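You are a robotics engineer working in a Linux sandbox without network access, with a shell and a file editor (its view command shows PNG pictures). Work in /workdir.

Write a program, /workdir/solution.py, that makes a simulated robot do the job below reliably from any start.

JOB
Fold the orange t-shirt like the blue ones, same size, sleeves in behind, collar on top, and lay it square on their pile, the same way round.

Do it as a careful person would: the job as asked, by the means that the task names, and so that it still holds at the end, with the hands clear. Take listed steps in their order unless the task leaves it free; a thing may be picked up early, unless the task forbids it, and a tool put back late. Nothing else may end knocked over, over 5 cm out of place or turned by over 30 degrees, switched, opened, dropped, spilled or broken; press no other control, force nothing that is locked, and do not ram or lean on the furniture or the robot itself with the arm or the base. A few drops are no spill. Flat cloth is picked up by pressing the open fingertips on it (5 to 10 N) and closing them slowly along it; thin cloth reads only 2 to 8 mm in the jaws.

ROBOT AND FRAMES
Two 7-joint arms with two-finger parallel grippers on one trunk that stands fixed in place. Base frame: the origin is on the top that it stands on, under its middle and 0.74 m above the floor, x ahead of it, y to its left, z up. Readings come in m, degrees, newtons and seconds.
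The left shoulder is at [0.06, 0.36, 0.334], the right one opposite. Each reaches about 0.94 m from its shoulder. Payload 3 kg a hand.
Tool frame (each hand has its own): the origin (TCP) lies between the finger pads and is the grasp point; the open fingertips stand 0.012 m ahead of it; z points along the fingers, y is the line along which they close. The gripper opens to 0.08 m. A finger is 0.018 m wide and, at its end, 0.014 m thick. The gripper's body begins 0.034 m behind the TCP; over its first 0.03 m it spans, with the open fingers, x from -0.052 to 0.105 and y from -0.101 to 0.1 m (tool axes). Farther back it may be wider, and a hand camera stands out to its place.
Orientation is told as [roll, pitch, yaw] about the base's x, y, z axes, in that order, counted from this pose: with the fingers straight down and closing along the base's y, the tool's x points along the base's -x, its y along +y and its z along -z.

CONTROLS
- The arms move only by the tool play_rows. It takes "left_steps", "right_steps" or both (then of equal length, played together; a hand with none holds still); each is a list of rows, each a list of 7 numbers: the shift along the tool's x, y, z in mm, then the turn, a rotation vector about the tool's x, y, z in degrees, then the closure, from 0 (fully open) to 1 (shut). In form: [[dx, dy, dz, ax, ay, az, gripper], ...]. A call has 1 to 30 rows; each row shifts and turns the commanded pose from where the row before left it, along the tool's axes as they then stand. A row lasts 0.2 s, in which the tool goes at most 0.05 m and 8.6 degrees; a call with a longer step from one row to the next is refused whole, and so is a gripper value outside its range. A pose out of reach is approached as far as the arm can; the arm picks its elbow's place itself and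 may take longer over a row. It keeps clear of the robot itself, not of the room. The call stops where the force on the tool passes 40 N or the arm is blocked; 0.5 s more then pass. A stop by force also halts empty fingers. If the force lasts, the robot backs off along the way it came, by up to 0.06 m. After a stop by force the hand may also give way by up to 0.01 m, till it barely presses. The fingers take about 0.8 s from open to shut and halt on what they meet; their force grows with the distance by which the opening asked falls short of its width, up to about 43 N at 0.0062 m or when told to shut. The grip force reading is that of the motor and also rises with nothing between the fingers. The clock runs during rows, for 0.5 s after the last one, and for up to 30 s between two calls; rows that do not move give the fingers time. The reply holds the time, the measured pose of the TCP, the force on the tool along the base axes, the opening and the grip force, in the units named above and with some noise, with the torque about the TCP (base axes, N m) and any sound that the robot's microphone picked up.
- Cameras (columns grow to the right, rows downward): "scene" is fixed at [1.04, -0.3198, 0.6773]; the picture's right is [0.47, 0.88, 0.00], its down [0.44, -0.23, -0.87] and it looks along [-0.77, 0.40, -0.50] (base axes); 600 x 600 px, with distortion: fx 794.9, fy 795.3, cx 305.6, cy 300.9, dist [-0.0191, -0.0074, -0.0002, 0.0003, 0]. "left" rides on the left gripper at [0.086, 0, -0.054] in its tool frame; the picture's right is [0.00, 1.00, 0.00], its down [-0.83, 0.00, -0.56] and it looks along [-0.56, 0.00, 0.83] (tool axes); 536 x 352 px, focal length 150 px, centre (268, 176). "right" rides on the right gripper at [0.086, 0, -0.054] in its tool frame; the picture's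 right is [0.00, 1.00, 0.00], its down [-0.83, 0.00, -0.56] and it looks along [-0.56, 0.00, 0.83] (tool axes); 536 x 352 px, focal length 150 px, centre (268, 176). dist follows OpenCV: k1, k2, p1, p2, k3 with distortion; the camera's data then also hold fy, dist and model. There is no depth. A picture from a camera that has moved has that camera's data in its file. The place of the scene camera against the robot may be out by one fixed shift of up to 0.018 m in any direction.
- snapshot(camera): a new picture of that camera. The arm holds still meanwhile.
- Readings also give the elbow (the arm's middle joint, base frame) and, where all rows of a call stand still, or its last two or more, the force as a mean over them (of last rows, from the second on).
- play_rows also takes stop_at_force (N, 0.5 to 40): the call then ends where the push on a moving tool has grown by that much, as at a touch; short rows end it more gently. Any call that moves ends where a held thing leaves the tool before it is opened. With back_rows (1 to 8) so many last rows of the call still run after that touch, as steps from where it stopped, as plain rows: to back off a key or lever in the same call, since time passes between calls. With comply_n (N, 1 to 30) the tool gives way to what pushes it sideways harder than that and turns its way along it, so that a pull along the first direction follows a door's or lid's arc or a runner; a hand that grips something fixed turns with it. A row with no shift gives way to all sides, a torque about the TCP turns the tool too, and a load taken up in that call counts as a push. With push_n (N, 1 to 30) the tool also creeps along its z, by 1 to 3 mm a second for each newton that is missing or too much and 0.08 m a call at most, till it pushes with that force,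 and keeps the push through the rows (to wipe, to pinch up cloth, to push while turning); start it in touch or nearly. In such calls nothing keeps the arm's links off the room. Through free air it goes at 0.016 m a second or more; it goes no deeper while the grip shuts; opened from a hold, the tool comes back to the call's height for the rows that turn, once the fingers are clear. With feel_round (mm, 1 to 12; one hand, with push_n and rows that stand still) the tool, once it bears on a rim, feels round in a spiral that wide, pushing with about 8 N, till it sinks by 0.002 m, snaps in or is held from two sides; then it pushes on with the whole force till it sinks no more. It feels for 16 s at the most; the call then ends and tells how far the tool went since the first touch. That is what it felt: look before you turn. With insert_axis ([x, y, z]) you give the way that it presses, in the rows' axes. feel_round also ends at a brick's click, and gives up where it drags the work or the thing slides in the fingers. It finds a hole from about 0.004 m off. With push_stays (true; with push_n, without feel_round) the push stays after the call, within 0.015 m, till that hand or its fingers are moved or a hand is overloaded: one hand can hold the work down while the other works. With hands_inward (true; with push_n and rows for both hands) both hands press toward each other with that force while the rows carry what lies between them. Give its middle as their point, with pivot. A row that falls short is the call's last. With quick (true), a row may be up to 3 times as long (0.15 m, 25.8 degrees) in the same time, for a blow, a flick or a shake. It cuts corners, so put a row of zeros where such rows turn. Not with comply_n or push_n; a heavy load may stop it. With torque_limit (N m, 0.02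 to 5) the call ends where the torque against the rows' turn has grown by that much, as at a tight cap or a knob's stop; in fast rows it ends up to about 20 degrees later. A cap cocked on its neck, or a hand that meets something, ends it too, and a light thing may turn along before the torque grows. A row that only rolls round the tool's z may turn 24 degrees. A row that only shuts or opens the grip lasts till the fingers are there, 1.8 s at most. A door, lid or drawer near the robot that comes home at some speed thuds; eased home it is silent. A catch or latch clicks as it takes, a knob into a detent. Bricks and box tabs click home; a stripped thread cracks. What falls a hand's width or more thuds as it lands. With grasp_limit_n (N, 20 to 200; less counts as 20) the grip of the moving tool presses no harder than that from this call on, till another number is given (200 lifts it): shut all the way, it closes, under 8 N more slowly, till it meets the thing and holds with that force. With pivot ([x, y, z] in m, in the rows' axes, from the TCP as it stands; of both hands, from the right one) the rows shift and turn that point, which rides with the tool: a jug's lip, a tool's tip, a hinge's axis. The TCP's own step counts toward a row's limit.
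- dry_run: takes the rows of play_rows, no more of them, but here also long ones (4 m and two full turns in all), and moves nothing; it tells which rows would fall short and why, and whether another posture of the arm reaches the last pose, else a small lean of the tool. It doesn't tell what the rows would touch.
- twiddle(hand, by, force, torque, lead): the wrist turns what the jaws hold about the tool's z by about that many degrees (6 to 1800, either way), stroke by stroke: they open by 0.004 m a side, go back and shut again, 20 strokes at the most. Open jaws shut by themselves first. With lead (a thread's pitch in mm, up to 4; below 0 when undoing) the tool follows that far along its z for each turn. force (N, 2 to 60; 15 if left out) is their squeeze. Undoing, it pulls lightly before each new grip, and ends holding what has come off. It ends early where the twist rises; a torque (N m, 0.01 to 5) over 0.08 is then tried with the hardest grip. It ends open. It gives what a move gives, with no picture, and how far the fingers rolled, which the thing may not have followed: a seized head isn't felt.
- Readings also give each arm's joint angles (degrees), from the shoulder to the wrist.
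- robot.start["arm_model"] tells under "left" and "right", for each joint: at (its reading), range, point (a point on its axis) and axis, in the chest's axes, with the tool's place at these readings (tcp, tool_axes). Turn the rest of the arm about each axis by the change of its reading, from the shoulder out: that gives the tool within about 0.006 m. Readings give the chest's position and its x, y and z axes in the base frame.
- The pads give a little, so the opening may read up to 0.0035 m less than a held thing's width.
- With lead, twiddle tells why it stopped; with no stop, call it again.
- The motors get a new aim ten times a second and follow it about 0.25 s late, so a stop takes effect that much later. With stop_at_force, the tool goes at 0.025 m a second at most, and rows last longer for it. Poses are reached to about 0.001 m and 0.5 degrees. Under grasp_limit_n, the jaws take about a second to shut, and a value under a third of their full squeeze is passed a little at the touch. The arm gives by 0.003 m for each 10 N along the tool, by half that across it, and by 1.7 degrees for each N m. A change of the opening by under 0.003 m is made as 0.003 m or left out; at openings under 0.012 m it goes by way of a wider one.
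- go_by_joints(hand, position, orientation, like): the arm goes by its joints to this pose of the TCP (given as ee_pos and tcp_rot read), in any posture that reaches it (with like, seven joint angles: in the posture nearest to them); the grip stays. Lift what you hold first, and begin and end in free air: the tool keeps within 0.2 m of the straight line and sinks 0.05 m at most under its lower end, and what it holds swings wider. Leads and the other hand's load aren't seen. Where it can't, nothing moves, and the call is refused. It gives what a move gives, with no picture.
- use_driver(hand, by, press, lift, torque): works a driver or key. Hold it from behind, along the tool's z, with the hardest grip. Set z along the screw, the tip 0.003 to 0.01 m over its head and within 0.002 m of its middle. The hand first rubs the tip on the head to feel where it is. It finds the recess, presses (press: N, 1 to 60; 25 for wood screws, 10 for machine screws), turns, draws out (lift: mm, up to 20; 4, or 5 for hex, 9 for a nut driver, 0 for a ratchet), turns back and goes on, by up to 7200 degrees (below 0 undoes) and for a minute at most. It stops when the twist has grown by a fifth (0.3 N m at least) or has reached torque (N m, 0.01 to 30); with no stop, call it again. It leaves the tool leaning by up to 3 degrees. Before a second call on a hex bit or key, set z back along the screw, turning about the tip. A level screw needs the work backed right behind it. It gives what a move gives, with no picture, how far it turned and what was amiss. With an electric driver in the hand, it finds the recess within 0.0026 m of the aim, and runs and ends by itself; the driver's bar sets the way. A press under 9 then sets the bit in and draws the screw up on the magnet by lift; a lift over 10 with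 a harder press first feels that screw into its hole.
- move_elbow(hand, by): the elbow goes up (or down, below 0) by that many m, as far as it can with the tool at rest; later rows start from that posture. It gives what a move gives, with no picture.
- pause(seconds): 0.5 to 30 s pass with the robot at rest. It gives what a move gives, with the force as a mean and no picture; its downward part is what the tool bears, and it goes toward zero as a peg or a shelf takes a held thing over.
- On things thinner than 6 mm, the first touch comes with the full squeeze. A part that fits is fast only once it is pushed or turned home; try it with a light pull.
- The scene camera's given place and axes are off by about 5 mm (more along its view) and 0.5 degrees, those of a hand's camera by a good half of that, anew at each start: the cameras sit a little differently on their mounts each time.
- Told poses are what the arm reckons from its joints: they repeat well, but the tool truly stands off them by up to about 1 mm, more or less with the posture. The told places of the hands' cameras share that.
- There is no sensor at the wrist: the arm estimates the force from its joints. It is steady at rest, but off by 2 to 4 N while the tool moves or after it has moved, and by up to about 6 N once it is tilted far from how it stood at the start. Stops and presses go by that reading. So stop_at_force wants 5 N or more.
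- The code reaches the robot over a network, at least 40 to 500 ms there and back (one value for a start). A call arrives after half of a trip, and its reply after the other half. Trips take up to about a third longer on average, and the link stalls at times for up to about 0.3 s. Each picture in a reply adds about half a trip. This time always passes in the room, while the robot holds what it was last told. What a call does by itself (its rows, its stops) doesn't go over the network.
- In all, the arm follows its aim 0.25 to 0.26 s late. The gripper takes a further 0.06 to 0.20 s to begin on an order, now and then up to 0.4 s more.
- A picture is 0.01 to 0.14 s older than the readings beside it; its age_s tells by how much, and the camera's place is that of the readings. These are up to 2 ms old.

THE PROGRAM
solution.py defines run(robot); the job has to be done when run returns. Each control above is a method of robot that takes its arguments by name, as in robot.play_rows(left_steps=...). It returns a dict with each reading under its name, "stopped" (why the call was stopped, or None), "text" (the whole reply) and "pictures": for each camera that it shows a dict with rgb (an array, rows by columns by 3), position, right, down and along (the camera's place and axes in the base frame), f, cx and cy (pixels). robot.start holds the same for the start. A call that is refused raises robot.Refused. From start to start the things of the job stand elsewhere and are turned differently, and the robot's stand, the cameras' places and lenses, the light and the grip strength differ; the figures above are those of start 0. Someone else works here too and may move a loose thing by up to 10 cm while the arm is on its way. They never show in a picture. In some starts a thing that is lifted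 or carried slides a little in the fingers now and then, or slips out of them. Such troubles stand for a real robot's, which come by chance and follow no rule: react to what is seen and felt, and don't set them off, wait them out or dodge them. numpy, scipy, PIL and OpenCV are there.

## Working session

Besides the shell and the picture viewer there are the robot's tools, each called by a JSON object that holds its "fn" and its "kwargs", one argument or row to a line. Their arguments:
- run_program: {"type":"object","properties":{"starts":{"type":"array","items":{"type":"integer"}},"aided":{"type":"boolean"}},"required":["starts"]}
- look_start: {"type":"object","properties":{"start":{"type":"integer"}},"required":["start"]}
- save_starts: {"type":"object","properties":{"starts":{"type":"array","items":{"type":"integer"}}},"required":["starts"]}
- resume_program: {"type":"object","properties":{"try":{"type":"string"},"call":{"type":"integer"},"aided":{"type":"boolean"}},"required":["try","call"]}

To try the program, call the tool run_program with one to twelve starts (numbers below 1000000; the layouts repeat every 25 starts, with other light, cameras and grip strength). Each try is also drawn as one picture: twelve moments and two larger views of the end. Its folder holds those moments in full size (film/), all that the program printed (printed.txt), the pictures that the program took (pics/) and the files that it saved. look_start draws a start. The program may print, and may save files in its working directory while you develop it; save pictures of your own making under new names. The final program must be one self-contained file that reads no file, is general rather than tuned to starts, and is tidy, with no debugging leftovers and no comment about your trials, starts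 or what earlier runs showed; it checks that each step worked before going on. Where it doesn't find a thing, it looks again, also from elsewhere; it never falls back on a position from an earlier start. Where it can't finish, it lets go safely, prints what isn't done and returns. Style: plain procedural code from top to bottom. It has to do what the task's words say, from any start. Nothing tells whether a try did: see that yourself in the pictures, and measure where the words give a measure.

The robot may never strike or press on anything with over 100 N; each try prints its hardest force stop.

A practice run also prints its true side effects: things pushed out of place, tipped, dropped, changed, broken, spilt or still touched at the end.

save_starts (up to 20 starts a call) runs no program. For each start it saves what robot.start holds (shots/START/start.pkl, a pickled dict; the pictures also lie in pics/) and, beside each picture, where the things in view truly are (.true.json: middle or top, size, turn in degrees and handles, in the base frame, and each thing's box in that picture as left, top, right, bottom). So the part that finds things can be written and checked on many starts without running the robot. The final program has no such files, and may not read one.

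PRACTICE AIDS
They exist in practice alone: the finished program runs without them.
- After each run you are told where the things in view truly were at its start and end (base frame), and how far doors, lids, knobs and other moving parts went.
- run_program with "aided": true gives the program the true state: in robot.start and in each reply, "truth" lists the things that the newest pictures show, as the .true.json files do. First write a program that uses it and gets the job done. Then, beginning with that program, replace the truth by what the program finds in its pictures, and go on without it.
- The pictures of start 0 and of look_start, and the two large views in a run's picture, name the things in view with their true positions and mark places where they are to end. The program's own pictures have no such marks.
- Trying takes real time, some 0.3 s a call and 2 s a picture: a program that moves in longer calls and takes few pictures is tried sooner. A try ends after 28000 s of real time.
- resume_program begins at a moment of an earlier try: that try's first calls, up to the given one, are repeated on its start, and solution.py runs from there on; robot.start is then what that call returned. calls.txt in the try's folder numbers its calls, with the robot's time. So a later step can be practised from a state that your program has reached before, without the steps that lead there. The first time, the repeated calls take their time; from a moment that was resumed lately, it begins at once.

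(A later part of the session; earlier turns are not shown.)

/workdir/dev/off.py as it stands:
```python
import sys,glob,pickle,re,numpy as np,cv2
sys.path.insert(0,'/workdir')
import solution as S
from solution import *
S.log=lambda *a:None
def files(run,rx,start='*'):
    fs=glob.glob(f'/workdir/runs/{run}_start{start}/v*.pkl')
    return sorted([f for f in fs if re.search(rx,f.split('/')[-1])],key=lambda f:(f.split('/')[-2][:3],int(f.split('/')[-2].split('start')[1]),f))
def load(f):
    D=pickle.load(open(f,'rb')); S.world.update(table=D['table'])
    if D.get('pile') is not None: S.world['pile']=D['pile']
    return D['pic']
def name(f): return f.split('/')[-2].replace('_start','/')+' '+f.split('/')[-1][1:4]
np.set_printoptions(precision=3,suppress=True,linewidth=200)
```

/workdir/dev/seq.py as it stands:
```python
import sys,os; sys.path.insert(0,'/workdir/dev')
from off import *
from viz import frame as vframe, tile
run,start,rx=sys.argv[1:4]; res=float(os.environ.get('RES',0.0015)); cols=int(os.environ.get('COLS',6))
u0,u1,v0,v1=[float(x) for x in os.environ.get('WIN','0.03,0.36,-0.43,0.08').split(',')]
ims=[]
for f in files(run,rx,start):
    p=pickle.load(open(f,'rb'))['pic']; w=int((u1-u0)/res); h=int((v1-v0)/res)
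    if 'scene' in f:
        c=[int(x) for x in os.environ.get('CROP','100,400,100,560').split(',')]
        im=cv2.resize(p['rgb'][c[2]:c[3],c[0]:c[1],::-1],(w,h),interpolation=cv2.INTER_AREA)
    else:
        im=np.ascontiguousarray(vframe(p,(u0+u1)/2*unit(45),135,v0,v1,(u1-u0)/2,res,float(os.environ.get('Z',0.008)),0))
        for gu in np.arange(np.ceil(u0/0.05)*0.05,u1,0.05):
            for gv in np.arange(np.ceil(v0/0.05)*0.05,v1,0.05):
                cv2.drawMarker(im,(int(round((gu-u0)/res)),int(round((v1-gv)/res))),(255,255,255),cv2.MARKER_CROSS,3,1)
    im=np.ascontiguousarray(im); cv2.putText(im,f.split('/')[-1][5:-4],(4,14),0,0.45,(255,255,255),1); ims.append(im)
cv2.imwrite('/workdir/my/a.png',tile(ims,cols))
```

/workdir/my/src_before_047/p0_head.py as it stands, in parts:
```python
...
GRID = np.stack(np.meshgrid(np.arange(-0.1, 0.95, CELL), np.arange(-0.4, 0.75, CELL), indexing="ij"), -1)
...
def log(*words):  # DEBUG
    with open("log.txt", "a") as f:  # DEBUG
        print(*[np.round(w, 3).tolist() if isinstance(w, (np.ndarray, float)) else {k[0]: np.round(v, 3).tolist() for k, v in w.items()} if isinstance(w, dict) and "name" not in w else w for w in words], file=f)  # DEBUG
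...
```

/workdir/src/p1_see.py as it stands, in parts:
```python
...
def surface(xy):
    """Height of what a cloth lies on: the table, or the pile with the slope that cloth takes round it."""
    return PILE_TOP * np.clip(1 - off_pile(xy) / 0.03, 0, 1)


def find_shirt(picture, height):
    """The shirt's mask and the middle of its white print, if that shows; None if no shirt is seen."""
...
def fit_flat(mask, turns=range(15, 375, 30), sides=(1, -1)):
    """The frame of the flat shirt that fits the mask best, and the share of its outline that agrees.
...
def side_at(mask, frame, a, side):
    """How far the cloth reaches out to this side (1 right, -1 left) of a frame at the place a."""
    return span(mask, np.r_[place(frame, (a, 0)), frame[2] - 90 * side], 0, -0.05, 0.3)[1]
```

View /workdir/my/a.png

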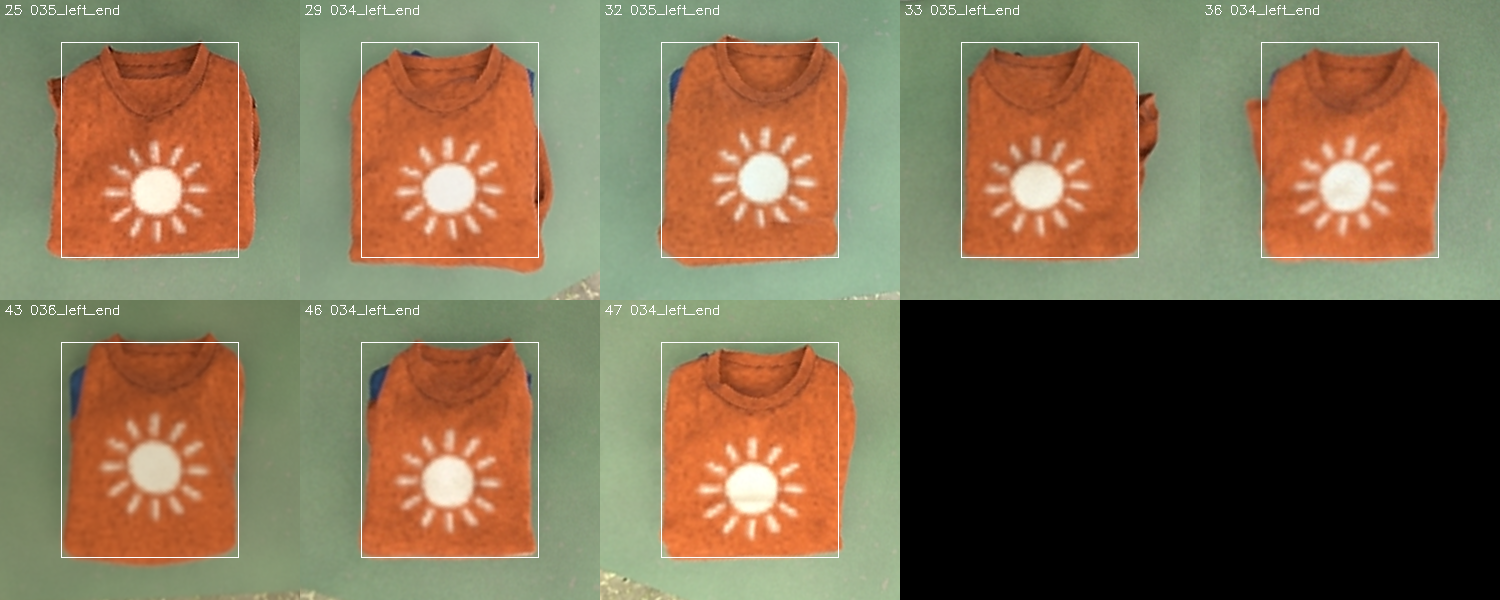

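```bash
cd /workdir; for s in 25 29 32 33 36 43 46 47; do echo $s $(grep '^box' runs/056_start$s/log.txt | awk '{printf "%s/%s ",$5,$6}') $(grep '^top' runs/056_start$s/log.txt); done; WIN=0.08,0.38,-0.43,0.08 COLS=8 RES=0.0016 python3 dev/seq.py 056 '[23][569]' 'out|up|loop|packet'
```

```text
25 0.408/0.191 0.402/0.195 0.197/0.196 0.201/0.196 top [0.247, 0.005] 1.631
29 0.402/0.178 0.4/0.18 0.207/0.194 0.209/0.196 0.21/0.196 top [0.25, -0.017] 3.482
32 0.42/0.177 0.414/0.182 0.214/0.185 0.218/0.184 top [0.236, -0.004] -1.167
33 0.406/0.181 0.403/0.184 0.201/0.18 0.203/0.182 top [0.245, 0.018] -0.996
36 0.41/0.175 0.408/0.176 0.207/0.176 0.206/0.178 0.207/0.178 top [0.248, -0.006] 1.175
43 0.413/0.17 0.41/0.173 0.218/0.177 0.219/0.18 top [0.26, 0.001] 0.472
46 0.419/0.169 0.417/0.17 0.205/0.176 0.206/0.174 top [0.253, -0.006] 1.391
47 0.409/0.175 0.406/0.178 0.195/0.181 0.199/0.181 top [0.252, -0.009] 3.477
```

View /workdir/my/a.png

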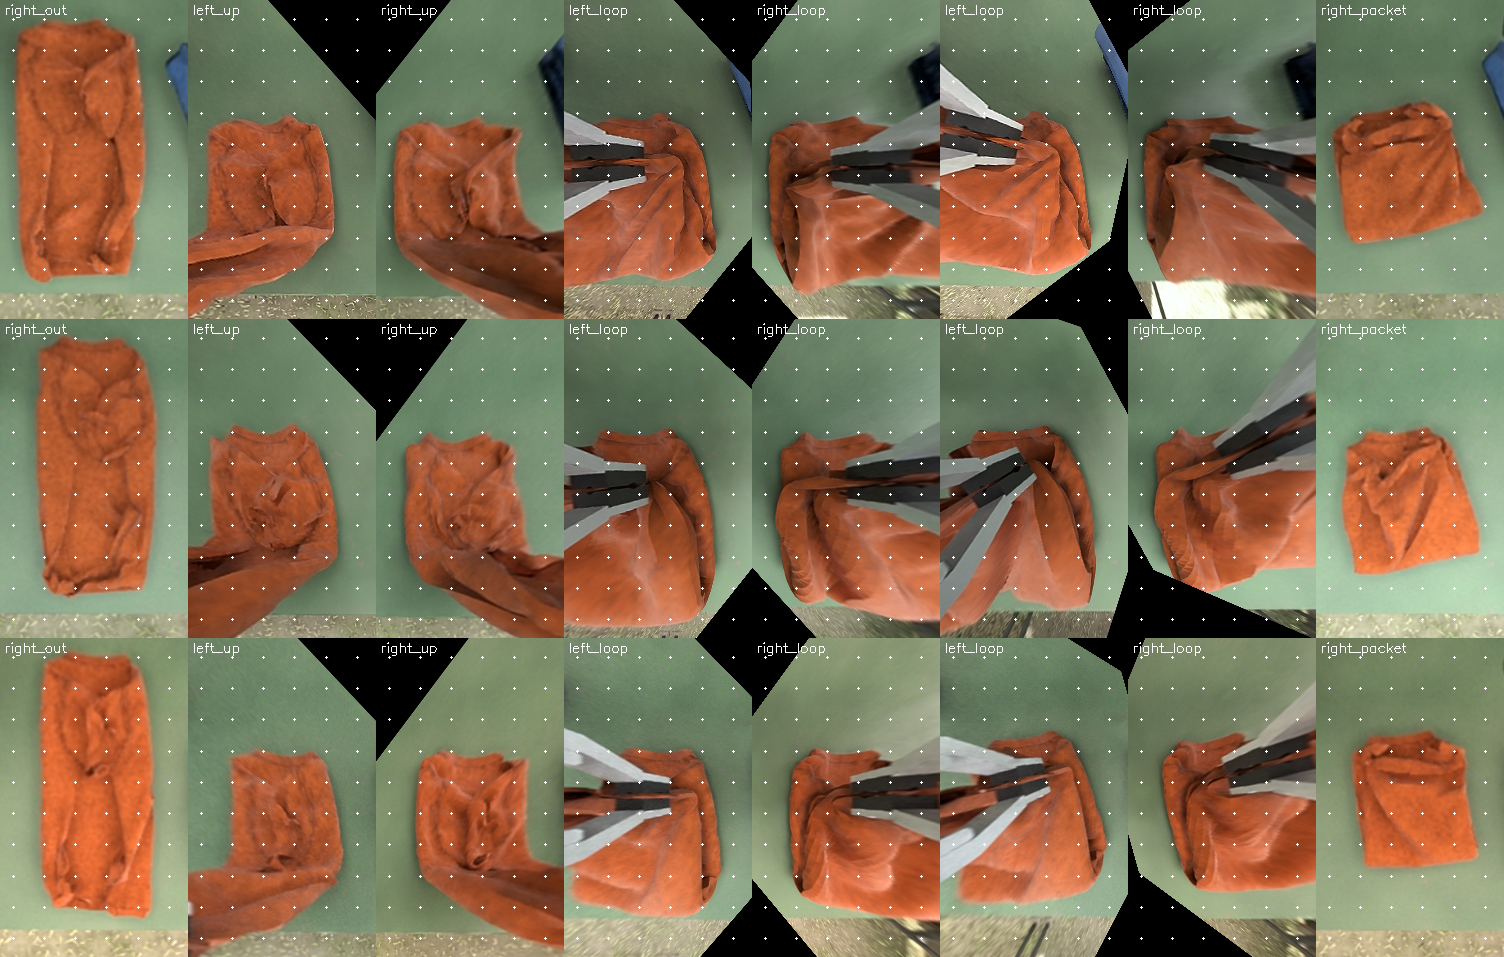

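```bash
cd /workdir; cat > my/t6.py <<'E'
import sys; sys.path.insert(0,'/workdir/dev')
from off import *
run=sys.argv[1]
for d in sorted(glob.glob(f'runs/{run}_start*')):
    s=d.split('start')[-1]; fs=files(run,'first|near',s)
    if len(fs)<2: continue
    out=[]
    for f in (files(run,'spread',s)[-1],fs[0],fs[-1]):
        m=find_shirt(load(f),surface(GRID)+0.004)['mask']
        fr,ag=fit_flat(m,[135],(1,) if 'spread' not in f else (-1,))
        e=[[side_at(m,fr,a,sd) for a in (0.04,0.2,0.3)] for sd in (-1,1)]
        out.append(' '.join('%d'%(1000*x) for x in e[0])+' far '+' '.join('%d'%(1000*x) for x in e[1][:2]))
    print(s,' | '.join(out),[round(float(l.split()[2]),3) for l in open(d+'/log.txt') if l.startswith('more')])
E
python3 my/t6.py 056;  WIN=0.02,0.56,-0.43,0.1 COLS=6 RES=0.002 python3 dev/seq.py 056 '[234][0356]' 'first|near'
```

```text
25 139 144 221 far 157 124 | 113 84 65 far 140 140 | 102 96 92 far 157 161 [-0.011, 0.002, -0.011, 0.047, 0.002]
29 144 148 232 far 162 158 | 88 84 84 far 154 160 | 87 87 88 far 157 160 [0.009, -0.015, -0.001, 0.01]
32 140 138 198 far 162 149 | 76 75 66 far 162 161 | 78 83 77 far 162 162 [-0.011, -0.001, 0.006, 0.015, 0.007]
33 138 145 181 far 170 152 | 103 98 99 far 164 152 | 106 107 108 far 163 152 [-0.002, 0.012, 0.01, 0.017, 0.011]
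36 142 146 231 far 164 140 | 108 93 83 far 146 140 | 100 97 97 far 164 160 [-0.011, 0.008, -0.007, -0.017]
40 145 152 194 far 151 136 | 61 54 54 far 161 158 | 62 63 67 far 163 159 [0.034, 0.017, 0.0, -0.005]
43 149 150 180 far 145 146 | 74 82 86 far 154 156 | 74 90 99 far 162 164 [0.003, -0.004, 0.014, -0.004, -0.001]
46 140 148 196 far 160 147 | 96 82 70 far 151 152 | 92 88 82 far 158 163 [-0.023, -0.003, 0.008, -0.006]
47 150 154 215 far 150 131 | 87 75 63 far 151 151 | 79 88 91 far 164 160 [-0.001, -0.007, 0.008, -0.008]
```

View /workdir/my/a.png

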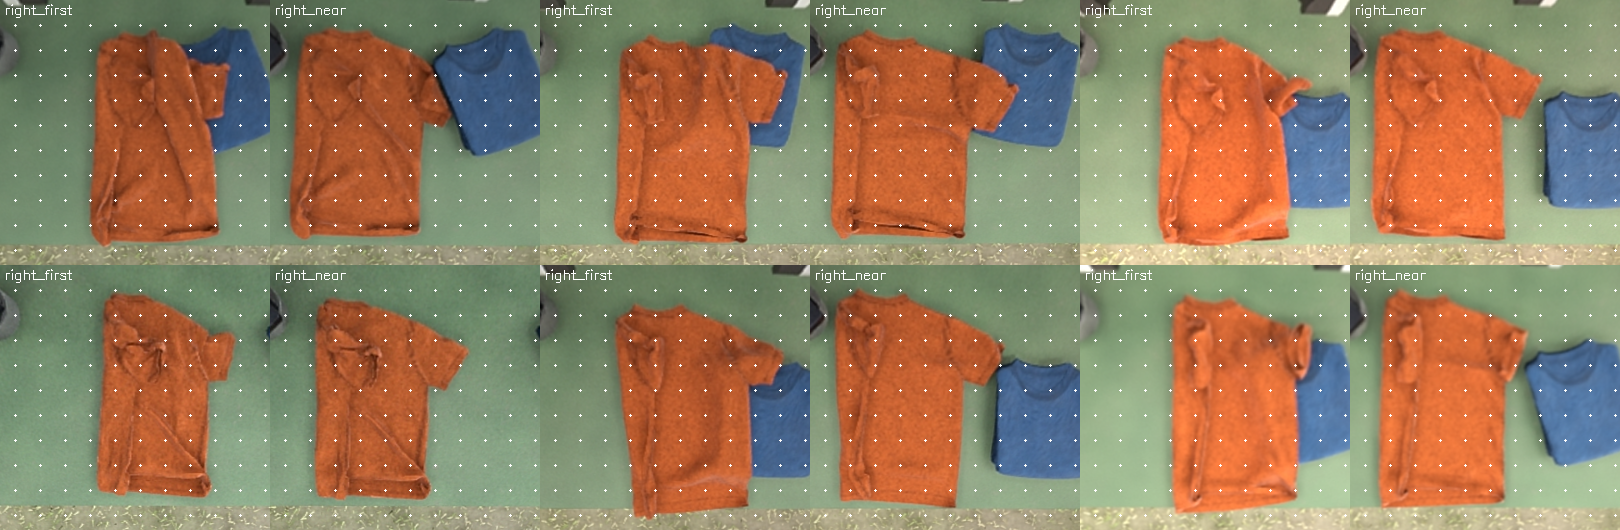

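```bash
cd /workdir; wc -l src/*.py; cat src/p0_head.py src/p1_see.py
```

```text
   35 src/_exp.py
   77 src/p0_head.py
  232 src/p1_see.py
  384 src/p2_move.py
  142 src/p3_spread.py
  322 src/p4_fold.py
   27 src/p9_run.py
   10 src/t_fit.py
   14 src/t_see.py
   20 src/x1.py
   17 src/x2.py
   19 src/x3.py
   23 src/x4.py
   41 src/x5.py
   49 src/x6.py
   39 src/x7.py
   16 src/x8.py
   16 src/x9.py
 1483 total
"""Spread the orange t-shirt, fold it like the blue ones and lay it on their pile.

Lengths are in metres, angles in degrees. A heading is a direction on the table, counted from the
base's x axis. A place on the shirt is (a, b): a from the hem toward the collar, b to the right.
"""
import itertools
import pickle  # DEBUG

import cv2
import numpy as np
from scipy import ndimage, optimize
from scipy.spatial.transform import Rotation

HANDS = ("left", "right")
SHOULDER = {"left": np.array([0.06, 0.36, 0.334]), "right": np.array([0.06, -0.36, 0.334])}
DOWN = np.diag([-1.0, 1.0, -1.0])
PILE_TOP = 0.042
APART, FOREARM = 0.172, 0.02

# The underside of a hand in its tool frame, without the fingers: the body and the camera.
UNDERSIDE = np.array([(x, y, -0.034) for x in (-0.05, 0, 0.035) for y in np.linspace(-0.1, 0.1, 7)]
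                     + [(x, y, -0.034) for x in (0.07, 0.107) for y in (-0.03, 0.03)])

# Half the outline of the flat shirt, without its sleeve.
HALF_WIDTH, LENGTH = 0.158, 0.43
BODY = np.array([(0, 0), (0, HALF_WIDTH), (0.25, HALF_WIDTH), (0.39, 0.13), (LENGTH, 0.047), (0.415, 0)])

# Pictures are redrawn as maps of the table with square cells.
CELL = 0.002
CORNER = np.array([-0.1, -0.4])
GRID = np.stack(np.meshgrid(np.arange(-0.1, 0.95, CELL), np.arange(-0.4, 0.75, CELL), indexing="ij"), -1)

world = {}              # the robot, its last reply, the commanded poses, the table and the pile


def log(*words):  # DEBUG
    with open("log.txt", "a") as f:  # DEBUG
        print(*[np.round(w, 3).tolist() if isinstance(w, (np.ndarray, float)) else {k[0]: np.round(v, 3).tolist() for k, v in w.items()} if isinstance(w, dict) and "name" not in w else w for w in words], file=f)  # DEBUG
# DEBUG
# DEBUG
# ---------------------------------------------------------------- plane geometry

def unit(angle):
    return np.array([np.cos(np.radians(angle)), np.sin(np.radians(angle))])


def heading(vector):
    return float(np.degrees(np.arctan2(vector[1], vector[0])))


def wrap(angle, near=0.0):
    return (angle - near + 180) % 360 - 180 + near


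def place(frame, ab):
    """Base coordinates of points (a, b) in a frame (x, y, heading)."""
    ab = np.asarray(ab, float)
    return np.asarray(frame[:2]) + ab[..., :1] * unit(frame[2]) + ab[..., 1:] * unit(frame[2] - 90)


def local(frame, xy):
    """The reverse of place."""
    d = np.asarray(xy, float) - frame[:2]
    return np.stack([d @ unit(frame[2]), d @ unit(frame[2] - 90)], -1)


def along_path(points, spacing=0.005):
    points = np.asarray(points, float)
    run = np.r_[0, np.cumsum(np.linalg.norm(np.diff(points, axis=0), axis=1))]
    steps = np.arange(0, run[-1], spacing)
    return np.stack([np.interp(steps, run, points[:, k]) for k in (0, 1)], -1)


def mirrored(half):
    return np.vstack([half, half[::-1] * [1, -1]])


# ---------------------------------------------------------------- pictures as maps

def sample(image, xy):
    cells = (np.asarray(xy, float) - CORNER) / CELL
    return ndimage.map_coordinates(image, np.moveaxis(cells, -1, 0), output=float, order=1, mode="nearest")


def depth_in(mask):
    """Distance to the mask's border: positive inside it, negative outside."""
    inside, outside = (cv2.distanceTransform(m.astype(np.uint8), cv2.DIST_L2, 5) for m in (mask, ~mask))
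    return CELL * np.where(mask, inside - 0.5, 0.5 - outside)


def outline(mask):
    contours = cv2.findContours(mask.astype(np.uint8), cv2.RETR_EXTERNAL, cv2.CHAIN_APPROX_NONE)[0]
    return CORNER + CELL * max(contours, key=cv2.contourArea)[:, 0, ::-1]


def area(mask):
    return mask.sum() * CELL ** 2


def largest(mask):
    labels, count = ndimage.label(ndimage.binary_opening(mask, iterations=1))
    if not count:
        return np.zeros_like(mask)
    return ndimage.binary_fill_holes(labels == 1 + np.argmax(np.bincount(labels.ravel())[1:]))


def redraw(picture, height):
    """A hand camera's picture as a map of a surface at this height, and where that map is good."""
    rays = np.dstack([GRID, np.broadcast_to(height, GRID.shape[:2])]) - picture["position"]
    ahead = np.maximum(rays @ picture["along"], 1e-3)
    column = picture["cx"] + picture["f"] * (rays @ picture["right"]) / ahead
    row = picture["cy"] + picture["f"] * (rays @ picture["down"]) / ahead
    rgb = cv2.remap(np.float32(picture["rgb"]), np.float32(column), np.float32(row), cv2.INTER_LINEAR)
    aside, low = np.abs(column - picture["cx"]) / picture["f"], (row - picture["cy"]) / picture["f"]
    clear_of_fingers = (low < 0.26) | ((aside < 4.1 * picture["opening"]) & (low < 0.78))
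    seen = clear_of_fingers & (row > 1) & (column > 1) & (column < picture["rgb"].shape[1] - 2)
    return cv2.GaussianBlur(rgb, (0, 0), 0.7), seen


def excess(rgb, first, second):
    return (rgb[..., first] - rgb[..., second]) / (rgb[..., first] + rgb[..., second] + 1)


def is_orange(rgb):
    return (excess(rgb, 0, 1) > 0.14) & (excess(rgb, 0, 2) > 0.3)


def is_blue(rgb):
    return (excess(rgb, 2, 0) > 0.16) & (excess(rgb, 2, 1) > 0.04)


def beyond(frame, length, width, xy):
    """Distance from the outline of a rectangle round a frame: positive outside it, negative inside."""
    out = np.abs(local(frame, xy)) - [length / 2, width / 2]
    return np.linalg.norm(np.maximum(out, 0), axis=-1) + np.minimum(out.max(-1), 0)


def box(mask, near):
    """The rectangle that fits the mask's outline: its middle's frame, headed nearest to near, length and width."""
    rim = outline(mask)
    middle, sides, turn = cv2.minAreaRect(np.float32(rim * 1000))
    start = np.r_[np.array(middle) / 1000, turn, np.array(sides) / 1000 - 0.006]
    fit = optimize.least_squares(lambda x: beyond(x[:3], x[3], x[4], rim), start, loss="soft_l1", f_scale=0.002,
                                 x_scale=[1, 1, 500, 1, 1]).x
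    quarters = round((near - fit[2]) / 90)
    length, width = np.roll(fit[3:], quarters) + CELL
    return fit[:3] + [0, 0, 90 * quarters], length, width


def bounds(mask, angle):
    """The smallest rectangle with this heading that holds the mask: its middle's frame, length and width."""
    frame = np.r_[0, 0, angle]
    rim = local(frame, outline(mask))
    return np.r_[place(frame, (rim.min(0) + rim.max(0)) / 2), angle], *(np.ptp(rim, axis=0) + CELL)


# ---------------------------------------------------------------- finding things

def find_table(picture):
    """The frame on the table's front edge that is nearest to the robot, headed across the table."""
    rgb, seen = redraw(picture, 0.0)
    grey = rgb.sum(-1)
    grain = cv2.GaussianBlur(np.abs(grey - cv2.GaussianBlur(grey, (0, 0), 4)), (0, 0), 2) / (grey + 1)
    green = excess(rgb, 1, 0)
    ground = seen & ~ndimage.binary_dilation(is_orange(rgb) | is_blue(rgb), iterations=10)
    along, across = np.arange(-0.3, 0.6, 0.01), np.arange(0.004, 0.03, 0.004)

    def contrast(edge):
        frame = np.r_[edge[0] * unit(edge[1]), edge[1] + 180]
        inner, outer = (place(frame, np.stack(np.meshgrid(side * across, along), -1)) for side in (1, -1))
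        good = (sample(ground, inner) > 0.9) & (sample(ground, outer) > 0.9)
        step = sample(green, inner) - sample(green, outer) + sample(grain, outer) - sample(grain, inner)
        return np.sum(np.clip(step, -0.08, 0.08) * good) / good.size

    rough = max(itertools.product(np.arange(0.25, 0.55, 0.02), range(-70, -19, 5)), key=contrast)
    fine = max(itertools.product(rough[0] + np.arange(-0.02, 0.021, 0.003), rough[1] + np.arange(-4, 4.1)), key=contrast)
    if contrast(fine) < 0.015:
        return None
    return np.r_[fine[0] * unit(fine[1]), fine[1] + 180]


def find_pile(picture):
    """The pile's frame, headed toward its collar, with its length and width; None if not seen whole."""
    rgb, seen = redraw(picture, PILE_TOP - 0.004)
    mask = largest(is_blue(rgb) & seen)
    if area(mask) < 0.02 or (ndimage.binary_dilation(mask, iterations=2) & ~seen).any():
        return None
    frame, length, width = box(mask, 0)
    frame, length, width = bounds(mask, frame[2] + 90 * (width > length))
    rim = local(frame, outline(mask))
    shade = np.log(rgb.sum(-1) + 1)
    lines = np.abs(cv2.GaussianBlur(shade, (0, 0), 1) - cv2.GaussianBlur(shade, (0, 0), 3))
    inner = (depth_in(mask) > 0.016)
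    ab = local(frame, GRID)
    signs = []
    for end in (1, -1):
        reach = [(end * rim[np.abs(np.abs(rim[:, 1]) - b) < 0.008, 0]).max() for b in (0, width / 4)]
        collar = inner & (end * ab[..., 0] > length / 2 - 0.075) & (np.abs(ab[..., 1]) < width / 3)
        signs.append((reach[1] - reach[0]) / 0.006 + np.log(lines[collar].mean()) / 0.4)
        log("pile end", reach[1] - reach[0], lines[collar].mean() * 100)  # DEBUG
    if signs[1] > signs[0]:
        frame[2] += 180
    return {"frame": frame, "length": length + 0.008, "width": width + 0.003}


def off_pile(xy):
    """Distance from the pile's outline: positive outside it, negative on top of it."""
    pile = world["pile"]
    return beyond(pile["frame"], pile["length"], pile["width"], xy)


def surface(xy):
    """Height of what a cloth lies on: the table, or the pile with the slope that cloth takes round it."""
    return PILE_TOP * np.clip(1 - off_pile(xy) / 0.03, 0, 1)


def find_shirt(picture, height):
    """The shirt's mask and the middle of its white print, if that shows; None if no shirt is seen."""
    rgb, seen = redraw(picture, height)
    orange = is_orange(rgb) & seen & (GRID[..., 0] > -0.04)
    mask = largest(ndimage.binary_closing(orange, iterations=2))
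    if area(mask) < 0.008:
        return None
    pale = (rgb[..., 2] > 0.62 * rgb[..., 0]) & (rgb[..., 0] > 0.8 * np.median(rgb[mask & orange, 0]))
    white = pale & (depth_in(mask) > 0.008)
    return {"mask": mask, "print": GRID[white].mean(0) if area(white) > 0.0003 else None, "seen": seen,
            "whole": not (ndimage.binary_dilation(mask, iterations=2) & ~seen).any()}


def fit_flat(mask, turns=range(15, 375, 30), sides=(1, -1)):
    """The frame of the flat shirt that fits the mask best, and the share of its outline that agrees.

    Only the given sides of the shirt are taken to lie open.
    """
    depth = depth_in(mask)
    half = np.vstack([along_path([BODY[0], BODY[1], (0.2, HALF_WIDTH)]), along_path(BODY[3:])])
    edges = np.vstack([(half if side in sides else half[half[:, 1] < 0.06]) * [1, side] for side in (1, -1)])
    armholes = np.vstack([along_path(BODY[2:4]) * [1, side] for side in sides])

    def misfit(x):
        return np.r_[sample(depth, place(x[:3], edges * x[3:])),
                     np.minimum(sample(depth, place(x[:3], armholes * x[3:])), 0), 0.2 * (x[3:] - 1)]

    middle = GRID[mask].mean(0)
    limits = ([-2, -2, -720, 0.9, 0.9], [2, 2, 720, 1.03, 1.03])
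    starts = [np.r_[place(np.r_[middle, turn], (-0.21, -0.04 * sum(sides))), turn, 0.97, 0.98] for turn in turns]
    fits = [optimize.least_squares(misfit, start, bounds=limits, loss="soft_l1", f_scale=0.004,
                                   x_scale=[1, 1, 300, 3, 3], max_nfev=25) for start in starts]
    best = min(fits, key=lambda fit: fit.cost)
    log("flat fit", best.x, float(np.mean(np.abs(best.fun[:len(edges)]) < 0.012)), best.cost * 1000)  # DEBUG
    return np.r_[best.x[:2], best.x[2] % 360], np.mean(np.abs(best.fun[:len(edges)]) < 0.012)


def follow_collar(strip, mask):
    """The frame at the top of a strip, now that its collar end has been drawn to where the mask shows it."""
    frame = strip["frame"]
    rim = local(frame, outline(strip["mask"]))
    rim -= [rim[:, 0].max(), 0]
    start = np.r_[place(frame, (local(frame, outline(mask))[:, 0].max(), 0)), frame[2]]
    depth, top = depth_in(mask), rim[rim[:, 0] > -0.15]
    return optimize.least_squares(lambda x: sample(depth, place(x, top)), start, loss="soft_l1", f_scale=0.002,
                                  x_scale=[1, 1, 300]).x


def corners(mask):
    hull = cv2.convexHull(np.float32(outline(mask) * 1000))
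    return cv2.approxPolyDP(hull, 8, True)[:, 0].astype(float) / 1000


def hem_score(shirt, first, second):
    """How much the edge between two corners looks like the hem: straight, with the body behind it."""
    width = np.linalg.norm(second - first)
    marks = [] if shirt["print"] is None else [np.linalg.norm(shirt["print"] - c) for c in (first, second)]
    if not 0.22 < width < 0.35 or min(marks, default=1) < 0.21:
        return 0.0
    ab = np.stack(np.meshgrid(np.arange(-0.05, 0.18, 0.005), np.arange(-0.23, 0.23, 0.005)), -1)
    model = (ab[..., 0] > 0) & (np.abs(ab[..., 1]) < width / 2)
    best = 0.0
    for side, skew in itertools.product((90, -90), (-0.5, -0.25, 0, 0.25, 0.5)):
        frame = np.r_[(first + second) / 2, heading(second - first) + side]
        cloth = sample(shirt["mask"], place(frame, ab + ab[..., :1] * [0, skew])) > 0.5
        best = max(best, (cloth & model).sum() / (cloth | model).sum())
    return best


def pinch_spot(mask, corner, other, inset):
    """Where to close on a corner: a little toward the other one, on the cloth's edge or amid a narrow tip."""
    frame = np.r_[place(np.r_[corner, heading(other - corner)], (inset, 0)), heading(other - corner) + 90]
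    low, high = np.nan_to_num(span(mask, frame, 0, -0.045, 0.046))
    shift = (low + high) / 2
    if high > 0.044 and low > -0.03:
        shift = low + inset / 5
    if low < -0.044 and high < 0.03:
        shift = high - inset / 5
    return place(frame, (shift, 0))


def span(mask, frame, b, low, high):
    """From where to where the cloth reaches along the line b of a frame, between a = low and a = high."""
    a = np.arange(low, high, 0.001)
    cloth = a[sample(mask, place(frame, np.c_[a, np.full_like(a, b)])) > 0.5]
    return (cloth[0], cloth[-1]) if len(cloth) else (np.nan, np.nan)


def side_at(mask, frame, a, side):
    """How far the cloth reaches out to this side (1 right, -1 left) of a frame at the place a."""
    return span(mask, np.r_[place(frame, (a, 0)), frame[2] - 90 * side], 0, -0.05, 0.3)[1]
```

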